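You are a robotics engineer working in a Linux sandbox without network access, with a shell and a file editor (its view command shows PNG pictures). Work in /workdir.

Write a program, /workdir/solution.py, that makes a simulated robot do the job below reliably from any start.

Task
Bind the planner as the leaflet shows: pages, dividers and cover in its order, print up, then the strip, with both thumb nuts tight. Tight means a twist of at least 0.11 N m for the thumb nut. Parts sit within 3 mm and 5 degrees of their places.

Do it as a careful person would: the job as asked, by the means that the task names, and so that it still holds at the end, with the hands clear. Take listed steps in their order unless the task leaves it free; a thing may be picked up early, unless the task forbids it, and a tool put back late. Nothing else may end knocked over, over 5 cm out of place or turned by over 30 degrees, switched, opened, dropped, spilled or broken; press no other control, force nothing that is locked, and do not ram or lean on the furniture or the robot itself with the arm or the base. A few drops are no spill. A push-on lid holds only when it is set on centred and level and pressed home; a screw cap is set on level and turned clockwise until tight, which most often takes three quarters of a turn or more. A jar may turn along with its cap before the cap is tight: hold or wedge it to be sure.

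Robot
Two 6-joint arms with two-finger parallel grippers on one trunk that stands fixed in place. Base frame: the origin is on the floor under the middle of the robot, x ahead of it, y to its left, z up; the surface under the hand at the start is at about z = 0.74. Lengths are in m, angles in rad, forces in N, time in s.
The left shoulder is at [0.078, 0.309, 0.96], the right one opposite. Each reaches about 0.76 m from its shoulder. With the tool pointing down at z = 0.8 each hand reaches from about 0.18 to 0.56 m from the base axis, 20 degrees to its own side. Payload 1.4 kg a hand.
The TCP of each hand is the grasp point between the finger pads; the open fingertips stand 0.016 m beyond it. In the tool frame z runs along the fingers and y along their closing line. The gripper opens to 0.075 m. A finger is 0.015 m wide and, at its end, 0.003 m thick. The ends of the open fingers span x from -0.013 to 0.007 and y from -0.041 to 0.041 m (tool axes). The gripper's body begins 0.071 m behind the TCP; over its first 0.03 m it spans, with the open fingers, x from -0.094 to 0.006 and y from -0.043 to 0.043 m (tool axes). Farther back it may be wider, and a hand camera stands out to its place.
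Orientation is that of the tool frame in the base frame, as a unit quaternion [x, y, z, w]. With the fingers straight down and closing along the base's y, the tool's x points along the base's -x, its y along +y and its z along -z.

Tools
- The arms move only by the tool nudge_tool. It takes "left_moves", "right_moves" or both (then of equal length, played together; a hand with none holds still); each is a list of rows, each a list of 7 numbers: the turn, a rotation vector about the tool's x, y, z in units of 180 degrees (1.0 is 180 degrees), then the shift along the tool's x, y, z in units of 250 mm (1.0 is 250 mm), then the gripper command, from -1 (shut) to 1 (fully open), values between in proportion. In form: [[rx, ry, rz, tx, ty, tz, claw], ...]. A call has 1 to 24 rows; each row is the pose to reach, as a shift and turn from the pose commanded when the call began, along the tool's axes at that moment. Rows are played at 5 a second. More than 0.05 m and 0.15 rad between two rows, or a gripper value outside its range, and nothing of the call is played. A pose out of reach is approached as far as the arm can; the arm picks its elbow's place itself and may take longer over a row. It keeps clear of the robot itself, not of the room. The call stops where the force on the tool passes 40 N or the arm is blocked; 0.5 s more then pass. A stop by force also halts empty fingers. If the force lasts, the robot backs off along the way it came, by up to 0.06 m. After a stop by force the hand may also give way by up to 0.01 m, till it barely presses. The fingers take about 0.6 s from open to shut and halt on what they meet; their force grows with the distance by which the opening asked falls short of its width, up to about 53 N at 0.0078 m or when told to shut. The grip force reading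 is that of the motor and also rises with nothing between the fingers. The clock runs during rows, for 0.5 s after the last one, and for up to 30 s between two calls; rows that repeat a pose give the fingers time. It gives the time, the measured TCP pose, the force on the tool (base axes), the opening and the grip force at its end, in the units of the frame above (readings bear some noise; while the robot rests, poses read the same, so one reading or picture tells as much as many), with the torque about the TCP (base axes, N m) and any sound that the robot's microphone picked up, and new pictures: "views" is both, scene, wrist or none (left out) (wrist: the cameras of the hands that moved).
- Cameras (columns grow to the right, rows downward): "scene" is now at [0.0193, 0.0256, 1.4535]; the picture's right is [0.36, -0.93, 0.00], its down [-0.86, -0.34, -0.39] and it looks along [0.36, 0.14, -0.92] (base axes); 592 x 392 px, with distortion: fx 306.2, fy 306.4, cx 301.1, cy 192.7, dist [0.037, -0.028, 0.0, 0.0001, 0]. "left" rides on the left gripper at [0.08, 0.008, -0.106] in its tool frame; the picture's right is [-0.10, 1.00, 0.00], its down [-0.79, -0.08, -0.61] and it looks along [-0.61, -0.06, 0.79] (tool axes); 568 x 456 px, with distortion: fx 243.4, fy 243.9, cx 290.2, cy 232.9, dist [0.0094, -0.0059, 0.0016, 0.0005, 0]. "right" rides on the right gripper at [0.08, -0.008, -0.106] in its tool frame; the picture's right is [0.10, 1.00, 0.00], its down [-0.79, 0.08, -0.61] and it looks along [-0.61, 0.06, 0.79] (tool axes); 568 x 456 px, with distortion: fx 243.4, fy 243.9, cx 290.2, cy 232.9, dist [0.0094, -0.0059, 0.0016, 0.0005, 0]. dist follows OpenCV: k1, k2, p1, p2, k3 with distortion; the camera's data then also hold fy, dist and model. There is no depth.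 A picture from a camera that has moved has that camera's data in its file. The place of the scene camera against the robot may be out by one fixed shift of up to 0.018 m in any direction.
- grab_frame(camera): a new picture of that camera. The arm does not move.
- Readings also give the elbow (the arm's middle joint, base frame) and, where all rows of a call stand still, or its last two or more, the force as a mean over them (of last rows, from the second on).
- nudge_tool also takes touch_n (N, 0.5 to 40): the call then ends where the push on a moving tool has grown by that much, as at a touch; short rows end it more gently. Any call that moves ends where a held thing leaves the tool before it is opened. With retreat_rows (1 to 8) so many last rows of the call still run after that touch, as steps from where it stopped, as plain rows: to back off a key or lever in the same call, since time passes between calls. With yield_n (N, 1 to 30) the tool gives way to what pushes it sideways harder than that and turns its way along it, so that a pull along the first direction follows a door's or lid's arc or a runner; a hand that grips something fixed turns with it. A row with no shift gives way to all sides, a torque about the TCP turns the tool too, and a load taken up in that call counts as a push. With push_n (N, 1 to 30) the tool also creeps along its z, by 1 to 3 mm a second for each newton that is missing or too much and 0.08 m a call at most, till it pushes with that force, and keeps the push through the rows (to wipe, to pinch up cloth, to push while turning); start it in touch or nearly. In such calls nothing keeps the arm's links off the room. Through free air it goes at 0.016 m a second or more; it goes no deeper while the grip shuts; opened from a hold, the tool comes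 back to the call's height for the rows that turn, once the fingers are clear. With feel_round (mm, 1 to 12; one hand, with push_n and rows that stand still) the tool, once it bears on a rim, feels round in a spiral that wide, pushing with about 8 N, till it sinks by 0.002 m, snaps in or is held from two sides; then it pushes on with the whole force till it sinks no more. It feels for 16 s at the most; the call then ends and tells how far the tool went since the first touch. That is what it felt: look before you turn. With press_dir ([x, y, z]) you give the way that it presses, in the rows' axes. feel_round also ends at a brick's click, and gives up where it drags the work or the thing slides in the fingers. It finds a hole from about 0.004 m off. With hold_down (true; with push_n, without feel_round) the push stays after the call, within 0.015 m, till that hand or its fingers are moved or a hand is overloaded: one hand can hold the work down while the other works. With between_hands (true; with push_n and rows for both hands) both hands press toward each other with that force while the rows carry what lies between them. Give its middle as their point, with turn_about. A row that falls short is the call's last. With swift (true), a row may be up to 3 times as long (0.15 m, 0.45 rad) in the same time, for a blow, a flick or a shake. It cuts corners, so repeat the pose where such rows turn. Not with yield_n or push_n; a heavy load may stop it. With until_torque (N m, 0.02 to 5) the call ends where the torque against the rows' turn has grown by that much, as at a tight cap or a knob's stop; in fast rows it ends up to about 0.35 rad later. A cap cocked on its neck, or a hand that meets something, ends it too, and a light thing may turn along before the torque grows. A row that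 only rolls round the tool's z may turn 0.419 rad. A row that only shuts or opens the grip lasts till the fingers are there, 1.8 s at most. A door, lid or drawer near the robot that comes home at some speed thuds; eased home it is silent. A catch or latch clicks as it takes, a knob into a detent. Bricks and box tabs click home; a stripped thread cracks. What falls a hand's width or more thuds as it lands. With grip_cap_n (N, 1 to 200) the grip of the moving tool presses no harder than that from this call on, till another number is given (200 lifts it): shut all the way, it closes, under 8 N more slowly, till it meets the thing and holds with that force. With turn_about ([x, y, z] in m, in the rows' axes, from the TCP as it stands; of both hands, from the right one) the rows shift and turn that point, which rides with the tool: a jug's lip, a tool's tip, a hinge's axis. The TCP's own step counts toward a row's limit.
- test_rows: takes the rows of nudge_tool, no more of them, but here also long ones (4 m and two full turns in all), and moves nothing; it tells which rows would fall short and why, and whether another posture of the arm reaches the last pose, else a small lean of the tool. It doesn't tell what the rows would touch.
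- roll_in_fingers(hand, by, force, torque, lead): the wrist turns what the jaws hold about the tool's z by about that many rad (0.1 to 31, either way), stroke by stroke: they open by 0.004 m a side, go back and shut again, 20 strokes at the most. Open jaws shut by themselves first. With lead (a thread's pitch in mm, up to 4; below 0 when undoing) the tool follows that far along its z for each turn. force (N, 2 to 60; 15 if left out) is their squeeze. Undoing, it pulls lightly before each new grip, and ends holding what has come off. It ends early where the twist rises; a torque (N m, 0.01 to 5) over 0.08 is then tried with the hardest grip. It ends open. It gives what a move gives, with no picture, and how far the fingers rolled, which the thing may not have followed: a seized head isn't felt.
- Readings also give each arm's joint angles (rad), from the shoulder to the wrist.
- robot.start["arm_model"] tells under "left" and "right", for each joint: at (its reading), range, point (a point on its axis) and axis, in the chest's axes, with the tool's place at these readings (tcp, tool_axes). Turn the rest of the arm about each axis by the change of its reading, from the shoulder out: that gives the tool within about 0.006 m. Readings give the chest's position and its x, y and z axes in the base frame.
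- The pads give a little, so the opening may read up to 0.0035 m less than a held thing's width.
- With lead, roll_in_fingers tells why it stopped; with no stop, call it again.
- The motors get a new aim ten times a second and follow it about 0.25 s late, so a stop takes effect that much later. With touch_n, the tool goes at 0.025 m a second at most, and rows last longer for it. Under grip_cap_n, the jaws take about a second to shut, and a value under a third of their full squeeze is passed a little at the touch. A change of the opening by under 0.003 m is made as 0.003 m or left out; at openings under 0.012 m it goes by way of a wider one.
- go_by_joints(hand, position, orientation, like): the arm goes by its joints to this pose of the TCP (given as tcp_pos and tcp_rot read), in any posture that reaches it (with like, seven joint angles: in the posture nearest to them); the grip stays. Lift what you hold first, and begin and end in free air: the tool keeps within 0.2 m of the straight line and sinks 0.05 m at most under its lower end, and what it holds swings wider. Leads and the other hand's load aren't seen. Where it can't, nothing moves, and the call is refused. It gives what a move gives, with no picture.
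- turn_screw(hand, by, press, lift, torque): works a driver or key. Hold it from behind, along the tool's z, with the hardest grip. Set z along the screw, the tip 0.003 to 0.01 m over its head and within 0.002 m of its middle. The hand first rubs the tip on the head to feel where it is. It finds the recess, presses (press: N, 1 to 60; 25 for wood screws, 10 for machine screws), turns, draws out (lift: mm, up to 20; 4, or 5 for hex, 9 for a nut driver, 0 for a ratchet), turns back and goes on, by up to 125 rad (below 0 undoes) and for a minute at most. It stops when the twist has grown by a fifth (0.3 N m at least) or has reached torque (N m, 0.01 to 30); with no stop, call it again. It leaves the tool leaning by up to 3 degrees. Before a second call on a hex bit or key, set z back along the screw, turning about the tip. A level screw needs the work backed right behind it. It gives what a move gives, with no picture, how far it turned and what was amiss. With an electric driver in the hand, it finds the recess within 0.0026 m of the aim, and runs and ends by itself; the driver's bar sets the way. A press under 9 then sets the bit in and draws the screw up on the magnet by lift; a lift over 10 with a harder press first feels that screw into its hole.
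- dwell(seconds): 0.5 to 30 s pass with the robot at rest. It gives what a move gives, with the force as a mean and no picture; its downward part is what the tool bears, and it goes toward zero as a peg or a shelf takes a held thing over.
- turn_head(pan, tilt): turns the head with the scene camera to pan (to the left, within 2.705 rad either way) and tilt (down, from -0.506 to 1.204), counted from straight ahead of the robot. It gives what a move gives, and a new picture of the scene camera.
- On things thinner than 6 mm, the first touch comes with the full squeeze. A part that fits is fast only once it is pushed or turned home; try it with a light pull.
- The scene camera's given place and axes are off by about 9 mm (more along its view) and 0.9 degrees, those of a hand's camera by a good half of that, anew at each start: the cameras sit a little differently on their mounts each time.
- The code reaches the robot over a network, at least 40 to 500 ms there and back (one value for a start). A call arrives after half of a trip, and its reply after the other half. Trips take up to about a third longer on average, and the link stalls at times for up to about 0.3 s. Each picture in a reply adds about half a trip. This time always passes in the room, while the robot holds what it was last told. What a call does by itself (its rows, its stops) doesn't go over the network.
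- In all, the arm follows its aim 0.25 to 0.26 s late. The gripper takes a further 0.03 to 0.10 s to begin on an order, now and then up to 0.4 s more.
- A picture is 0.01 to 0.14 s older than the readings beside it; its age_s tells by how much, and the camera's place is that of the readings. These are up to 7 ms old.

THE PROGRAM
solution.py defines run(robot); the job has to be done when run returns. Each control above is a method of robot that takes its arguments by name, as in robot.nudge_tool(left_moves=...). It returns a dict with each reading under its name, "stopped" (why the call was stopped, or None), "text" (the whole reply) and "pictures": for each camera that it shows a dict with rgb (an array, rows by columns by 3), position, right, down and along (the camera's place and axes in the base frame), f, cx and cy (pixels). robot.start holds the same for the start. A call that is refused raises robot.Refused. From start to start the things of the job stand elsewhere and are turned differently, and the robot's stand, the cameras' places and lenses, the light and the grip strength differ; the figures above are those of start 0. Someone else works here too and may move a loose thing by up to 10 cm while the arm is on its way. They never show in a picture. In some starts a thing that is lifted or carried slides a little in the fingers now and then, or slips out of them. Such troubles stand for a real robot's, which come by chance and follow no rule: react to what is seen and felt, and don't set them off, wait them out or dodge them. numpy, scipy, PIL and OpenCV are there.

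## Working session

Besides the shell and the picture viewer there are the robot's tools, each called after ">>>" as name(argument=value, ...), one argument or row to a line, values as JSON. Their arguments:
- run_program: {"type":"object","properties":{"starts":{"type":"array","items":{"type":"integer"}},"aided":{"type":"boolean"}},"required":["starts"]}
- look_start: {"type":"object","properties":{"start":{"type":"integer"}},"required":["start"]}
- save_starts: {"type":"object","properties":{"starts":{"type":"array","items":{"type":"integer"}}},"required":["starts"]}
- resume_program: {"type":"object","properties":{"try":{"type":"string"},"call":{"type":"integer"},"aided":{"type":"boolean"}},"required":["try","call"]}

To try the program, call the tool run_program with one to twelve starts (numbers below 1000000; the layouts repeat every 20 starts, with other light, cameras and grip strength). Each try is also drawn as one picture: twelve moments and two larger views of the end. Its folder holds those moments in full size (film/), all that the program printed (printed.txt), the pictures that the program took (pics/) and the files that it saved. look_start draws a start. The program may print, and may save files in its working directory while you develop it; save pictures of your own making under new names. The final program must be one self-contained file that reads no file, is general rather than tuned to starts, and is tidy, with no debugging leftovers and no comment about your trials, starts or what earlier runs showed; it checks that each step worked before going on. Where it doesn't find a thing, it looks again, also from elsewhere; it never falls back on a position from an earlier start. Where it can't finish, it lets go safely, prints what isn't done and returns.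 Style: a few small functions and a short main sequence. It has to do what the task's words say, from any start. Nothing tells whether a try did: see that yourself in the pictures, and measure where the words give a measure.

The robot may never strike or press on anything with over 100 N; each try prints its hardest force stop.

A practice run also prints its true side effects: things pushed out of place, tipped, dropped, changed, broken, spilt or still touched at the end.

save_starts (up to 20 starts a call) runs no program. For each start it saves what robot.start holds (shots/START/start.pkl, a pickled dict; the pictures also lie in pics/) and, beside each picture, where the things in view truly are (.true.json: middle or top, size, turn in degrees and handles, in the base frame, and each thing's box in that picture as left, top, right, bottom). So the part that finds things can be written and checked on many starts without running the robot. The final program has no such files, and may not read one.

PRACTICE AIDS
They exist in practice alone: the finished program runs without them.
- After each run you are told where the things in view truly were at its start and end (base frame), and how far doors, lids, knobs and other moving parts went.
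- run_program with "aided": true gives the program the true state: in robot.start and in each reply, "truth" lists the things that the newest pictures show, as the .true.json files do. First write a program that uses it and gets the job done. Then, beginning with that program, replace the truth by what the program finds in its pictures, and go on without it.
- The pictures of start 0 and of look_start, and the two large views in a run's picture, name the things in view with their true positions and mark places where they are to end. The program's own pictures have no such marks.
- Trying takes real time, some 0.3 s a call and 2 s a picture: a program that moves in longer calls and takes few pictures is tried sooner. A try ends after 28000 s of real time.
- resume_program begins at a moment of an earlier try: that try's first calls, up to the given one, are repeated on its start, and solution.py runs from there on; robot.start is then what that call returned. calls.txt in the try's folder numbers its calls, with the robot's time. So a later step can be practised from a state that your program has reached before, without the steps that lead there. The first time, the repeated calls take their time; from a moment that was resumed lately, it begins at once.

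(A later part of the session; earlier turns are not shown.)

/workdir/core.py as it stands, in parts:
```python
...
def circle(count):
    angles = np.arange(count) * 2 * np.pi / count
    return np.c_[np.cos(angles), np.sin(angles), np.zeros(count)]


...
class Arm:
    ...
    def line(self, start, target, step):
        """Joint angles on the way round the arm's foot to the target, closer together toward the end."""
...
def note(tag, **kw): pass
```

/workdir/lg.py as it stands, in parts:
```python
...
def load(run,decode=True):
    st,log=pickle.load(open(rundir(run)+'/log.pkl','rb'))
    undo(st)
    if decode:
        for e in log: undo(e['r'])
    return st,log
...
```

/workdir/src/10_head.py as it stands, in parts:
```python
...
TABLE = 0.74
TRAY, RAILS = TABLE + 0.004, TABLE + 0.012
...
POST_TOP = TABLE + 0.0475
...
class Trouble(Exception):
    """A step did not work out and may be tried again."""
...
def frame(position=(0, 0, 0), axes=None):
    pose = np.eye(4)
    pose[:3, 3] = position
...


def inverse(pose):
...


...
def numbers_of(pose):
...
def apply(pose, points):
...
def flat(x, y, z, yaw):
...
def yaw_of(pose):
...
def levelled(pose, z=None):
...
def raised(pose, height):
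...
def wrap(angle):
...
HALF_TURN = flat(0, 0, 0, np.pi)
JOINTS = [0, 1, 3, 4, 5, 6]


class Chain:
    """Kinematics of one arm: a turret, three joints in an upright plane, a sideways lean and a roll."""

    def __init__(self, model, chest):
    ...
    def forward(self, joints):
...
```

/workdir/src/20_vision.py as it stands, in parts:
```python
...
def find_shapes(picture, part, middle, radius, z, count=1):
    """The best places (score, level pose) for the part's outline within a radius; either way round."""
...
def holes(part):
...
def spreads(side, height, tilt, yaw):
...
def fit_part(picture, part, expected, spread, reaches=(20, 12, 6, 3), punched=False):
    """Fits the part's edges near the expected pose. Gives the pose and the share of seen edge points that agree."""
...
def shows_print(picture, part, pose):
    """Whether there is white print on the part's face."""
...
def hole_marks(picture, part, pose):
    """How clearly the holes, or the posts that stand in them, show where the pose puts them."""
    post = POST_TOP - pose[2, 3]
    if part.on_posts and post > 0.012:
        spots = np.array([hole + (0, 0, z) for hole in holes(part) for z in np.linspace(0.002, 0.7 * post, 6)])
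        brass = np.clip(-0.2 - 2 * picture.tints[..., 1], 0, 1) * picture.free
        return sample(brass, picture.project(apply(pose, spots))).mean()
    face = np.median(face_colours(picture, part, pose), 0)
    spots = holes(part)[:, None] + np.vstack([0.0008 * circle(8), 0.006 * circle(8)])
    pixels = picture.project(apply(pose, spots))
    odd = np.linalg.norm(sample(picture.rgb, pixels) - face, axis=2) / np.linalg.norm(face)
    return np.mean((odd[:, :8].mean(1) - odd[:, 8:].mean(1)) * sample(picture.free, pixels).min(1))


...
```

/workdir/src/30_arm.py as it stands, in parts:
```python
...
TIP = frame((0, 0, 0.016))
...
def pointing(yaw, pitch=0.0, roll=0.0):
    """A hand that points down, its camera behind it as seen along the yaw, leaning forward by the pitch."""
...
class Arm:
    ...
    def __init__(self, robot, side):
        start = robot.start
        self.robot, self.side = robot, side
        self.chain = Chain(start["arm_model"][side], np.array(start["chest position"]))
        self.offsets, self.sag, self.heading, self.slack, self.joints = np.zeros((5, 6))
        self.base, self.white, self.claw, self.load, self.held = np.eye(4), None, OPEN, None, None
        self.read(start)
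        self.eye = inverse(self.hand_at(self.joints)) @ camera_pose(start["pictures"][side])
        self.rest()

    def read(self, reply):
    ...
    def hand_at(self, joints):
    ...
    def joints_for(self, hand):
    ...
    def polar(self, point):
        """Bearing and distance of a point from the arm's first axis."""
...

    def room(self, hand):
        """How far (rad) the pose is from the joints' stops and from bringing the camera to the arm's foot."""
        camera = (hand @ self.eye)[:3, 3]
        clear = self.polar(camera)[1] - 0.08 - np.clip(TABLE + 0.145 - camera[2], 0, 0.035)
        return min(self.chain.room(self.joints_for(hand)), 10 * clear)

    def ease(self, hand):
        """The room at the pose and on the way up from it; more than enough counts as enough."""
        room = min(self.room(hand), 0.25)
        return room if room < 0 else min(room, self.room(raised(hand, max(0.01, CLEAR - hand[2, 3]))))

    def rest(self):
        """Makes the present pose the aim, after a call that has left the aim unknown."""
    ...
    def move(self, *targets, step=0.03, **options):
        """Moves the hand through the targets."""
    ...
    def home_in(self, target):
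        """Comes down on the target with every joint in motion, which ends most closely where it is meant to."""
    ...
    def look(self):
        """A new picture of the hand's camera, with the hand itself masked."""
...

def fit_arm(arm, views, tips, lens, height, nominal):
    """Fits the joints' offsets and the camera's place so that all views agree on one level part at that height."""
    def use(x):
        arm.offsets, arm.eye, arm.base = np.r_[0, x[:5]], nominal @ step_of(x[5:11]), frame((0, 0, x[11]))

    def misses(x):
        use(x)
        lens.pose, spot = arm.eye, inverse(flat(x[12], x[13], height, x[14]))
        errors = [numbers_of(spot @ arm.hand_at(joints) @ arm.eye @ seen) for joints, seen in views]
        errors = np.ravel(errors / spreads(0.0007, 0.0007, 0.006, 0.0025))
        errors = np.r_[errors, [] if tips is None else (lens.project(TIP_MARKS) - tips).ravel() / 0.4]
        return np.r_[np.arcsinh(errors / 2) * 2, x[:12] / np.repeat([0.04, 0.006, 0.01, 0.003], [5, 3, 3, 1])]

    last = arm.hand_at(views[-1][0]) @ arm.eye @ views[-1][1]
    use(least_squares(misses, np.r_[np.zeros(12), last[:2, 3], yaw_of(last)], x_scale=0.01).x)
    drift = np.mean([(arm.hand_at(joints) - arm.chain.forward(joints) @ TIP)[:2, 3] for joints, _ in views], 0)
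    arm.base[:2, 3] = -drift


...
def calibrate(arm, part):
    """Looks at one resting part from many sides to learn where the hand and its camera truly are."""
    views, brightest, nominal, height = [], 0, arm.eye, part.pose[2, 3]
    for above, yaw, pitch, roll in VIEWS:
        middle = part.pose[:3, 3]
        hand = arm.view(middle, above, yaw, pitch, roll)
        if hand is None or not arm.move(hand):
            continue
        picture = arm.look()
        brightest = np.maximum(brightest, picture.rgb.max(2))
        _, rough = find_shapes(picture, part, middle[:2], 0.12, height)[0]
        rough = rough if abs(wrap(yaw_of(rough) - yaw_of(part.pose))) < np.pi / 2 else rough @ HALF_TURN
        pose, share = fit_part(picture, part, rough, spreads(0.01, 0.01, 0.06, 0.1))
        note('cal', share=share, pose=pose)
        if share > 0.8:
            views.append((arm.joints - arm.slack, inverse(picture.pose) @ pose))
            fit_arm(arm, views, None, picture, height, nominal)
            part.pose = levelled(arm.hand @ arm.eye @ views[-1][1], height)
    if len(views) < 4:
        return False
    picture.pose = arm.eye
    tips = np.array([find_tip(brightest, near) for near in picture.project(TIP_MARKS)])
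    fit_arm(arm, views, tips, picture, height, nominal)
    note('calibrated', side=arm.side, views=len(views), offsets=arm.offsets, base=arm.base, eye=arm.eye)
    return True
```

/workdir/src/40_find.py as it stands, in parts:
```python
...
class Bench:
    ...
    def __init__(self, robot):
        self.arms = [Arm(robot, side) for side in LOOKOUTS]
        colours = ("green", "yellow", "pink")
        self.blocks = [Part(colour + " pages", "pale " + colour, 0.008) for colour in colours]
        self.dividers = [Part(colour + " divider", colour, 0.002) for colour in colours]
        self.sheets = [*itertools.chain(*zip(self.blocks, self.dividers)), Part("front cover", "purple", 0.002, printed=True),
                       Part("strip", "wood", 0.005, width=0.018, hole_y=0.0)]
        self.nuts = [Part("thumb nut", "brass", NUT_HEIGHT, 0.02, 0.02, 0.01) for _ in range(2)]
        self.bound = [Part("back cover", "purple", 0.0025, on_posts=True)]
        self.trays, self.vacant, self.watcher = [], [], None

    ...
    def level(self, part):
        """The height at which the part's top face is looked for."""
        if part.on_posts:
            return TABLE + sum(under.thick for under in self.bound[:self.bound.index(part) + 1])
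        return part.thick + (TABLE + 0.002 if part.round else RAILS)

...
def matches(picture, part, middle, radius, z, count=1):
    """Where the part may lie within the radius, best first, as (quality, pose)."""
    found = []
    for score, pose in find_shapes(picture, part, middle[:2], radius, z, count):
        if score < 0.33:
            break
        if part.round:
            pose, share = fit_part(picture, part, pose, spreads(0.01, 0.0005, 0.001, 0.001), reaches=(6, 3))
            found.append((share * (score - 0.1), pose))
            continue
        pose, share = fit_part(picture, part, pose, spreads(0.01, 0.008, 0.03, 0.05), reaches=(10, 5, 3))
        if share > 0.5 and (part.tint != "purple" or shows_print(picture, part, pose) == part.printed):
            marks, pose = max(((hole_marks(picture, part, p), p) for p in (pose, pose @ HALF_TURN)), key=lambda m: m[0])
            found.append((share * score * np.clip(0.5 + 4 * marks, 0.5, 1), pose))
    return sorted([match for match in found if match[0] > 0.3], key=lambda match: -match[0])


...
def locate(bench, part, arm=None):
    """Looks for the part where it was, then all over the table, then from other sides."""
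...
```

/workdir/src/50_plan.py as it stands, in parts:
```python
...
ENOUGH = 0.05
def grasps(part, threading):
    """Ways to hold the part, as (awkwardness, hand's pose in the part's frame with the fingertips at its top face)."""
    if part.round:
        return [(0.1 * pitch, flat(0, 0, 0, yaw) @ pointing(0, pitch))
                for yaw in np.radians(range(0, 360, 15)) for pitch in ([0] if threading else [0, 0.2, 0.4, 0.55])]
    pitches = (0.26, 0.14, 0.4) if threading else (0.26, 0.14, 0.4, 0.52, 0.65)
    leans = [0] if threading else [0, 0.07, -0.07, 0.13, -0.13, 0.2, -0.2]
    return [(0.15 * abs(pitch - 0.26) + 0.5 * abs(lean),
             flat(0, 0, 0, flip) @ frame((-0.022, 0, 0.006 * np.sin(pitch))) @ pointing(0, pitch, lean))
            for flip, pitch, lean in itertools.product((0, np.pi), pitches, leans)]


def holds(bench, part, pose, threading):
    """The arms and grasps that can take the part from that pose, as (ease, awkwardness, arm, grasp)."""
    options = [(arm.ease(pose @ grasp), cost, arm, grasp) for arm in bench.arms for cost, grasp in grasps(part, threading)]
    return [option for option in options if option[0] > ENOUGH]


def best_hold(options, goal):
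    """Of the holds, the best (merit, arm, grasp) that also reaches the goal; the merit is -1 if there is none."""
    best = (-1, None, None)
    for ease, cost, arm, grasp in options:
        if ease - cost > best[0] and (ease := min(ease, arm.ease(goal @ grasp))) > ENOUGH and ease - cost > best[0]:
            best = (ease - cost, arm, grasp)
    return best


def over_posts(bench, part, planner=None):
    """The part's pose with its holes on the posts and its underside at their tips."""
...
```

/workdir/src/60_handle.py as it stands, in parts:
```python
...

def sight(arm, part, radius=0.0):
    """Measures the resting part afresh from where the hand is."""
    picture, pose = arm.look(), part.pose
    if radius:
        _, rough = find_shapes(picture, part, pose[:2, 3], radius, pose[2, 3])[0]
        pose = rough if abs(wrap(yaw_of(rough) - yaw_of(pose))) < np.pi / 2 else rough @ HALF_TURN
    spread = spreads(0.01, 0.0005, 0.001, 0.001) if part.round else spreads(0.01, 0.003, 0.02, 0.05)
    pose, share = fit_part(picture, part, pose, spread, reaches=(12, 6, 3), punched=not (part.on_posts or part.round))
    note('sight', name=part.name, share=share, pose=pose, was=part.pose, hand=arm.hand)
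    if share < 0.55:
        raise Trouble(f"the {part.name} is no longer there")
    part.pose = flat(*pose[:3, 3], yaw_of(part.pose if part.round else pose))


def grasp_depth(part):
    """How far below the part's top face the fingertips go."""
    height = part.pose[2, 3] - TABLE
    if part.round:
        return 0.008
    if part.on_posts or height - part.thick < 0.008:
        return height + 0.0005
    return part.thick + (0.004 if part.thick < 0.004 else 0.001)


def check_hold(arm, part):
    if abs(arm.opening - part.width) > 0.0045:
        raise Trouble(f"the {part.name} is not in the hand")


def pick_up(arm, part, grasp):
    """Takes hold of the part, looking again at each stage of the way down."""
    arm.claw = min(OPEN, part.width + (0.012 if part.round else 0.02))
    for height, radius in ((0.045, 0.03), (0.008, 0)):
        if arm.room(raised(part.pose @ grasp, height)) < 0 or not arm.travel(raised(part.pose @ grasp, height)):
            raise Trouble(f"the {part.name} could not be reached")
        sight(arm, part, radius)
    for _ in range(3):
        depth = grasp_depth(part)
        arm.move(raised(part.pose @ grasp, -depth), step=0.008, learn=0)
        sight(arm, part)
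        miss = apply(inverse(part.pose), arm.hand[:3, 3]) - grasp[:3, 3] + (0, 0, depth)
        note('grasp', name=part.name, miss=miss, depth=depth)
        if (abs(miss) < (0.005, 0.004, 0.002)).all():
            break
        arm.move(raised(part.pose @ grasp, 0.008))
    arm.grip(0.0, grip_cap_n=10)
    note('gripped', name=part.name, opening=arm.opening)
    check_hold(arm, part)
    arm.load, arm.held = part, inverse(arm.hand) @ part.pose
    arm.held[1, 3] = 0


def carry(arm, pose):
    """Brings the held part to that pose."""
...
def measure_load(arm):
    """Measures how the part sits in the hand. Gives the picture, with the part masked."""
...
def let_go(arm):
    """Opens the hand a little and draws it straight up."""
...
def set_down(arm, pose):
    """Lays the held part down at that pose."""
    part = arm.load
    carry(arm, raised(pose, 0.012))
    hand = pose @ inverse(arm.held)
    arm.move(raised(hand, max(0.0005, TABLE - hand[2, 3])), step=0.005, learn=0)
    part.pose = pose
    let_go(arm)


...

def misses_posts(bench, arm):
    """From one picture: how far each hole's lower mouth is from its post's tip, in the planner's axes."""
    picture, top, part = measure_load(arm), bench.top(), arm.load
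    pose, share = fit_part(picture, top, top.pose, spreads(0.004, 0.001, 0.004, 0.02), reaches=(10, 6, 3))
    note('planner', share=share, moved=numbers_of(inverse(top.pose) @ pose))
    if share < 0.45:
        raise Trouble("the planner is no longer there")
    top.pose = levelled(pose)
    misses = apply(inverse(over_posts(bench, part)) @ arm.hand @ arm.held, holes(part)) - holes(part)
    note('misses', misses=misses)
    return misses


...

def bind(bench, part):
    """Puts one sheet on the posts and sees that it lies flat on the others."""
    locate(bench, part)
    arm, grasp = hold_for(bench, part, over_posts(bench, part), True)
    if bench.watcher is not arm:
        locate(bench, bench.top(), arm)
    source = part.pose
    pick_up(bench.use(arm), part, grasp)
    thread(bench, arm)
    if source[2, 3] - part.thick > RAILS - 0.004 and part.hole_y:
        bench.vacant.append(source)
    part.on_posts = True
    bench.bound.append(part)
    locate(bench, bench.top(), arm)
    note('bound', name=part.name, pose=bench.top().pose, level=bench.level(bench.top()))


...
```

```bash
cd /workdir && cat > t15.py <<'EOF'
from core import *; import lg
st,log=lg.load('017_start0',False)
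out=[e['kw']['out'] for e in log if e.get('tag')=='map'][0]
im=np.full((900,1300,3),255,np.uint8)
for side,b,z,p,rel,r,t,C in out:
    if r is None or r>.312: continue
    x,y,zz=C[:3,3]; y=abs(y) 
    k=np.clip((zz-.81)/.1,0,1); col=(int(255*(1-k)),int(200*(1-abs(2*k-1))),int(255*k))
    cv2.circle(im,(int(y*2400)-20,int(450-(x-.06)*2400)),4,col,-1)
    cv2.circle(im,(int(100+(x-.06)*5000),int(890-(zz-.80)*3500)),4,(0,0,0) if .18<y<.42 else (0,160,0),-1)
for x in (.1,.15,.2): cv2.line(im,(0,int(450-(x-.06)*2400)),(1300,int(450-(x-.06)*2400)),(200,200,200)); cv2.putText(im,str(x),(0,int(450-(x-.06)*2400)),0,.5,(0,0,0)); cv2.line(im,(int(100+(x-.06)*5000),480),(int(100+(x-.06)*5000),900),(200,200,200)); cv2.putText(im,str(x),(int(100+(x-.06)*5000),890),0,.5,(0,0,0))
for y in (.1,.2,.3,.4,.5): cv2.line(im,(int(y*2400)-20,0),(int(y*2400)-20,450),(200,200,200)); cv2.putText(im,str(y),(int(y*2400)-20,15),0,.5,(0,0,0))
for z in (.82,.84,.86,.88,.9): cv2.line(im,(0,int(890-(z-.8)*3500)),(1300,int(890-(z-.8)*3500)),(200,200,200)); cv2.putText(im,str(z),(0,int(890-(z-.8)*3500)),0,.5,(0,0,0))
cv2.imwrite('v/b.png',im)
EOF
python3 t15.py && echo ok
```

```text
ok
```

View /workdir/v/b.png

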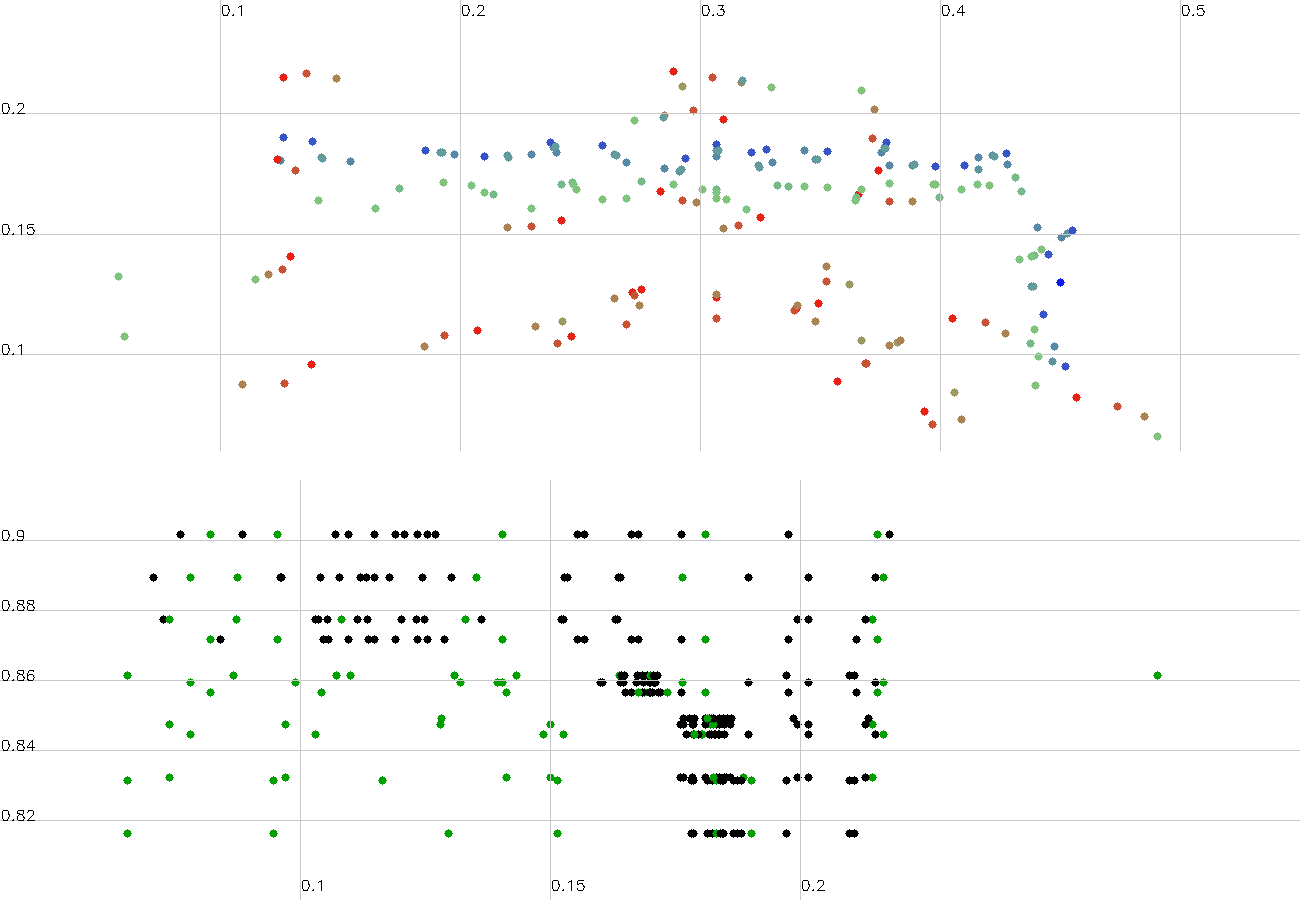

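```bash
cd /workdir
python3 - <<'EOF'
p='/workdir/src/30_arm.py'; s=open(p).read()
a=s.index('    def room(self, hand):'); b=s.index('    def ease(')
s=s[:a]+'''    def room(self, hand):
        """How far (rad) the pose is from the joints' stops and from bringing the hand or its camera to the body."""
        joints = self.joints_for(hand)
        room = self.chain.room(joints)
        if room < 0 or hand[0, 3] > 0.36:
            return room
        tip = self.chain.forward(joints) @ TIP
        x, y, z = (tip @ self.mount)[:3, 3]
        beam = max(x - 0.2, z - 0.877, abs(y) - 0.465)
        return min(room, 10 * min(beam, self.polar(tip[:3, 3])[1] - 0.2, np.hypot(*tip[:2, 3]) - 0.25))

'''+s[b:]
s=s.replace("self.eye = inverse(self.hand_at(self.joints))","self.eye = self.mount = inverse(self.hand_at(self.joints))")
s=s.replace("def fit_arm(arm, views, tips, lens, height, nominal):","def fit_arm(arm, views, tips, lens, height):").replace("nominal @ step_of","arm.mount @ step_of")
s=s.replace("views, brightest, nominal, height = [], 0, arm.eye, part.pose[2, 3]","views, brightest, height = [], 0, part.pose[2, 3]").replace("height, nominal)","height)")
open(p,'w').write(s)

p='/workdir/src/50_plan.py'; s=open(p).read()
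a=s.index('    pitches = (0.26'); b=s.index('def holds(')
s=s[:a]+'''    ways = list(itertools.product((0.022, 0.0, -0.022), (0.26, 0.14, 0.4, 0.0), [0]))
    if not threading:
        ways += itertools.product([0.025], (0.26, 0.4, 0.52, 0.65), (0, 0.07, -0.07, 0.13, -0.13, 0.2, -0.2))
    return [(0.15 * abs(pitch - 0.26) + abs(nearer - 0.022) + 0.5 * abs(lean),
             flat(0, 0, 0, flip) @ frame((-nearer, 0, 0.006 * np.sin(pitch))) @ pointing(0, pitch, lean))
            for nearer, pitch, lean in ways for flip in (0, np.pi)]


'''+s[b:]
s=s.replace('''    options = [(arm.ease(pose @ grasp), cost, arm, grasp) for arm in bench.arms for cost, grasp in grasps(part, threading)]
    return [option for option in options if option[0] > ENOUGH]
''','''    low = raised(pose, -grasp_depth(part))
    options = [(arm.ease(low @ grasp), cost, arm, grasp) for cost, grasp in grasps(part, threading) for arm in bench.arms]
    return sorted([option for option in options if option[0] > ENOUGH], key=lambda option: option[1] - option[0])
''')
s=s.replace('''def holds(bench''','''def grasp_depth(part):
    """How far below the part's top face the fingertips go, unless the table stops them."""
    if part.on_posts:
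        return part.pose[2, 3] - TABLE + 0.003
    return part.thick + (0.001 if 0.004 < part.thick < 0.01 else 0.004)


def holds(bench''')
s=s.replace('''(ease := min(ease, arm.ease(goal @ grasp))) > ENOUGH''','''(ease := min(ease, arm.ease(goal @ grasp))) > ENOUGH''')
open(p,'w').write(s)

p='/workdir/src/40_find.py'; s=open(p).read()
s=s.replace('''        if share > 0.5 and (part.tint != "purple" or shows_print(picture, part, pose) == part.printed):
            marks, pose = max(((hole_marks(picture, part, p), p) for p in (pose, pose @ HALF_TURN)), key=lambda m: m[0])
            found.append((share * score * np.clip(0.5 + 4 * marks, 0.5, 1), pose))
''','''        if share < 0.5 or part.tint == "purple" and shows_print(picture, part, pose) != part.printed:
            continue
        if part.on_posts and part.name != "back cover":
            found.append((share * score, same_way_round(pose, part.pose)))
            continue
        marks, pose = max(((hole_marks(picture, part, p), p) for p in (pose, pose @ HALF_TURN)), key=lambda m: m[0])
        found.append((share * score * np.clip(0.5 + 4 * marks, 0.5, 1), pose))
''')
s=s.replace('''        if part.on_posts:
            bench.watcher = arm
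''','').replace("self.trays, self.vacant, self.watcher = [], [], None","self.trays, self.vacant = [], []")
open(p,'w').write(s)

p='/workdir/src/10_head.py'; s=open(p).read()
s=s.replace('''JOINTS = [0, 1, 3, 4, 5, 6]
''','''JOINTS = [0, 1, 3, 4, 5, 6]


def same_way_round(pose, other):
    return pose if abs(wrap(yaw_of(pose) - yaw_of(other))) < np.pi / 2 else pose @ HALF_TURN
''')
open(p,'w').write(s)
p='/workdir/src/30_arm.py'; s=open(p).read()
s=s.replace('''        rough = rough if abs(wrap(yaw_of(rough) - yaw_of(part.pose))) < np.pi / 2 else rough @ HALF_TURN
        pose, share = fit_part(picture, part, rough,''','''        pose, share = fit_part(picture, part, same_way_round(rough, part.pose),''')
open(p,'w').write(s)
p='/workdir/src/20_vision.py'; s=open(p).read()
s=s.replace('''    post = POST_TOP - pose[2, 3]
    if part.on_posts and post > 0.012:
        spots = np.array([hole + (0, 0, z) for hole in holes(part) for z in np.linspace(0.002, 0.7 * post, 6)])''','''    if part.on_posts:
        spots = np.array([hole + (0, 0, z) for hole in holes(part) for z in np.linspace(0.002, 0.03, 6)])''')
open(p,'w').write(s)

p='/workdir/src/60_handle.py'; s=open(p).read()
s=s.replace('''def sight(arm, part, radius=0.0):
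    """Measures the resting part afresh from where the hand is."""
    picture, pose = arm.look(), part.pose
    if radius:
        _, rough = find_shapes(picture, part, pose[:2, 3], radius, pose[2, 3])[0]
        pose = rough if abs(wrap(yaw_of(rough) - yaw_of(pose))) < np.pi / 2 else rough @ HALF_TURN
''','''def sight(picture, part, radius=0.0):
    """Measures the resting part afresh."""
    pose = part.pose
    if radius:
        pose = same_way_round(find_shapes(picture, part, pose[:2, 3], radius, pose[2, 3])[0][1], pose)
''').replace(", was=part.pose, hand=arm.hand)",", was=part.pose)").replace("sight(arm, part","sight(arm.look(), part")
s=s.replace("spreads(0.01, 0.003, 0.02, 0.05)","spreads(0.01, 0.004, 0.01, 0.05)")
a=s.index('def grasp_depth'); b=s.index('def check_hold')
s=s[:a]+s[b:]
s=s.replace('''        if (abs(miss) < (0.005, 0.004, 0.002)).all():
''','''        if (abs(miss[:2]) < 0.004).all() and -0.002 < miss[2] < (0.0045 if part.on_posts else depth - 0.7 * part.thick):
''')
s=s.replace('''    hand = pose @ inverse(arm.held)
    arm.move(raised(hand, max(0.0005, TABLE - hand[2, 3])), step=0.005, learn=0)
''','''    arm.move(raised(pose, -0.003) @ inverse(arm.held), step=0.005, learn=0)
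''')
a=s.index('def misses_posts'); b=s.index('def bind(')
s=s[:a]+'''def peek(bench, arm):
    """Measures the planner from close by, with the held part kept out of the way."""
    part, top = arm.load, bench.top()
    hover = raised(over_posts(bench, part), 0.008) @ inverse(arm.held)
    behind = apply(inverse(top.pose), (hover @ arm.eye)[:3, 3])[0]
    back = np.sign(behind) * max(0, 0.125 - abs(behind))
    poses = [frame(top.pose[:3, :3] @ (share * back, side, 0)) @ hover for share in (1, 0.5, 0) for side in (-0.05, 0.05)]
    hand = next((hand for hand in poses if arm.room(hand) > 0.03), raised(hover, 0.04))
    carry(arm, raised(hand, 0.015) @ arm.held)
    arm.home_in(hand)
    sight(measure_load(arm), top, 0.03)


def misses_posts(bench, arm, planner):
    """From one picture: how far each hole's lower mouth is from its post's tip, in the planner's axes."""
    picture, top, part = measure_load(arm), bench.top(), arm.load
    pose, share = fit_part(picture, top, planner, spreads(0.0007, 0.0003, 0.001, 0.002), reaches=(4,))
    note('planner', share=share, moved=numbers_of(inverse(planner) @ pose))
    top.pose = levelled(pose) if share > 0.5 else planner
    misses = apply(inverse(over_posts(bench, part)) @ arm.hand @ arm.held, holes(part)) - holes(part)
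    note('misses', misses=misses)
    return misses


def start_on_posts(bench, arm):
    """Lines the held sheet's holes up with the posts and lowers it a little. Tells whether the posts went in."""
    peek(bench, arm)
    planner = bench.top().pose
    for tries in range(7):
        arm.home_in(raised(over_posts(bench, arm.load), 0.002) @ inverse(arm.held))
        if np.linalg.norm(misses_posts(bench, arm, planner)[:, :2], axis=1).max() < 0.0007 + 0.0002 * tries:
            break
    note('descend', name=arm.load.name, tries=tries)
    arm.move(raised(arm.hand, -0.009), step=0.005, learn=0)
    if misses_posts(bench, arm, planner)[:, 2].max() < -0.003:
        return True
    arm.move(raised(arm.hand, 0.018), step=0.008, hold=1)
    return False


def thread(bench, arm):
    """Slides the held sheet down the posts and lets go of it just over the others."""
    part = arm.load
    if not any(start_on_posts(bench, arm) for _ in range(6)):
        raise Trouble(f"the {part.name} would not go on the posts")
    part.pose = raised(over_posts(bench, part), bench.level(bench.bound[-1]) - POST_TOP)
    fingertips = -apply(inverse(arm.held), (0, 0, 0))[2] - part.thick
    arm.move(raised(part.pose, max(fingertips + 0.001, 0.002)) @ inverse(arm.held), step=0.006, learn=0)
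    let_go(arm)


'''+s[b:]
s=s.replace('''    if bench.watcher is not arm:
        locate(bench, bench.top(), arm)
''','')
s=s.replace('''    if source[2, 3] - part.thick > RAILS - 0.004 and part.hole_y:
''','''    if source[2, 3] - part.thick > RAILS - 0.006:
''')
open(p,'w').write(s)
EOF
python3 build.py dev
(python3 t13.py 0 > v/a0.txt 2>&1 & python3 t13.py 1 > v/a1.txt 2>&1; wait); sort -n v/a0.txt v/a1.txt
```

```text
 0 15s [0.278 0.123]  -15 clr 0.044 move -1.00  l0.17+/0 r0.11+/0 l0.19+/0 r0.14+/0 l0.23+/8 r0.12+/0 l0.21+/0 r0.23-/8 [32, 17]
 1 10s [0.41  0.148]   60 clr 0.046 move 0.25  l0.25+/15 r0.23+/23 l0.25+/15 l0.25+/15 l0.25+/15 r0.23+/23 l0.09-/23 --      [0, 32]
 2 9s [0.343 0.072]  -30 clr 0.048 move 0.25  l0.23+/8 r0.23+/8 l0.25+/15 l0.23+/8 l0.21+/8 r0.23+/8 l0.25+/15 r0.25+/15 [4, 2]
 3 7s [0.451 0.098]   30 clr 0.046 move 0.23  l0.25+/15 r0.23+/23 l0.25+/15 l0.23+/23 l0.25+/15 r0.23+/23 --      --      [32, 0]
 4 4s [0.455 0.269]    0 clr 0.064 move -1.00  l0.25+/15 l0.25+/15 l0.25+/15 l0.25+/15 l0.23+/23 l0.25+/15 --      --      [9, 2]
 5 7s [0.394 0.129]   60 clr 0.040 move 0.25  l0.25+/15 r0.25+/15 l0.25+/15 l0.25+/15 l0.25+/15 r0.25+/15 l0.25-/15 r0.13+/15 [0, 1]
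 6 11s [0.397 0.132]    0 clr 0.039 move -1.00  l0.25+/15 r0.22+/23 l0.25+/15 l0.25+/15 l0.25+/15 l0.25+/15 l0.06+/0 --      [0, 5]
 7 6s [0.407 0.241]    0 clr 0.054 move -1.00  l0.25+/15 l0.25+/15 l0.25+/15 l0.25+/15 l0.23+/15 l0.25+/15 --      --      [0, 11]
 8 11s [0.346 0.206] -105 clr 0.053 move 0.25  l0.25+/15 l0.18+/23 l0.25+/15 l0.23+/8 l0.25+/15 l0.23+/8 l0.25-/15 r0.17-/23 [13, 0]
 9 10s [0.356 0.085]  -45 clr 0.041 move 0.25  l0.25+/15 r0.23+/8 l0.25+/15 l0.23+/8 l0.25+/15 r0.23+/8 l0.25+/15 r0.24-/15 [16, 11]
10 12s [0.392 0.31 ]   80 clr 0.057 move 0.25  l0.25+/15 l0.21+/15 l0.25+/15 l0.17+/0 l0.25+/15 l0.19+/8 l0.23-/8 l0.25+/15 [23, 16]
11 8s [0.302 0.093]   60 clr 0.051 move 0.23  l0.21+/15 r0.18+/8 l0.19+/15 r0.18+/8 l0.21+/15 r0.18+/8 l0.25-/15 r0.23+/8 [0, 16]
12 11s [0.32  0.299]  -58 clr 0.063 move 0.25  l0.25+/15 l0.05+/0 l0.25+/15 l0.17+/0 l0.25+/15 l0.13+/0 l0.02-/0 l0.25+/15 [19, 16]
13 8s [0.353 0.306]   90 clr 0.066 move 0.25  l0.25+/15 l0.23+/8 l0.25+/15 l0.23+/8 l0.25+/15 l0.23+/8 l0.22-/23 l0.23+/23 [16, 8]
14 11s [0.386 0.183] -120 clr 0.035 move 0.23  l0.23+/8 l0.09+/23 l0.23+/8 l0.23+/8 l0.23+/8 l0.23+/8 --      r0.20-/23 [0, 2]
15 8s [0.348 0.131]   60 clr 0.049 move 0.25  l0.23+/8 r0.25+/15 l0.23+/15 l0.25+/15 l0.25+/15 r0.25+/15 l0.25-/15 r0.20+/15 [27, 11]
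16 15s [0.389 0.171]   30 clr 0.047 move -1.00  l0.25+/15 r0.21+/23 l0.25+/15 l0.25+/15 l0.25+/15 l0.25+/15 l0.18+/0 --      [2, 0]
17 19s [0.298 0.192] -120 clr 0.041 move 0.25  l0.25+/15 l0.06+/15 l0.21+/15 l0.19+/0 l0.25+/15 l0.19+/8 l0.25-/15 r0.24-/15 [27, 12]
18 14s [0.353 0.102]   15 clr 0.042 move -1.00  l0.25+/15 r0.23+/8 l0.25+/15 l0.23+/8 l0.25+/15 r0.23+/8 l0.23+/8 r0.18+/8 [0, 17]
19 18s [0.33  0.117]   45 clr 0.041 move 0.23  l0.21+/0 r0.23+/15 l0.23+/15 l0.23+/15 l0.25+/15 r0.23+/15 l0.23-/8 r0.20+/15 [32, 9]
```

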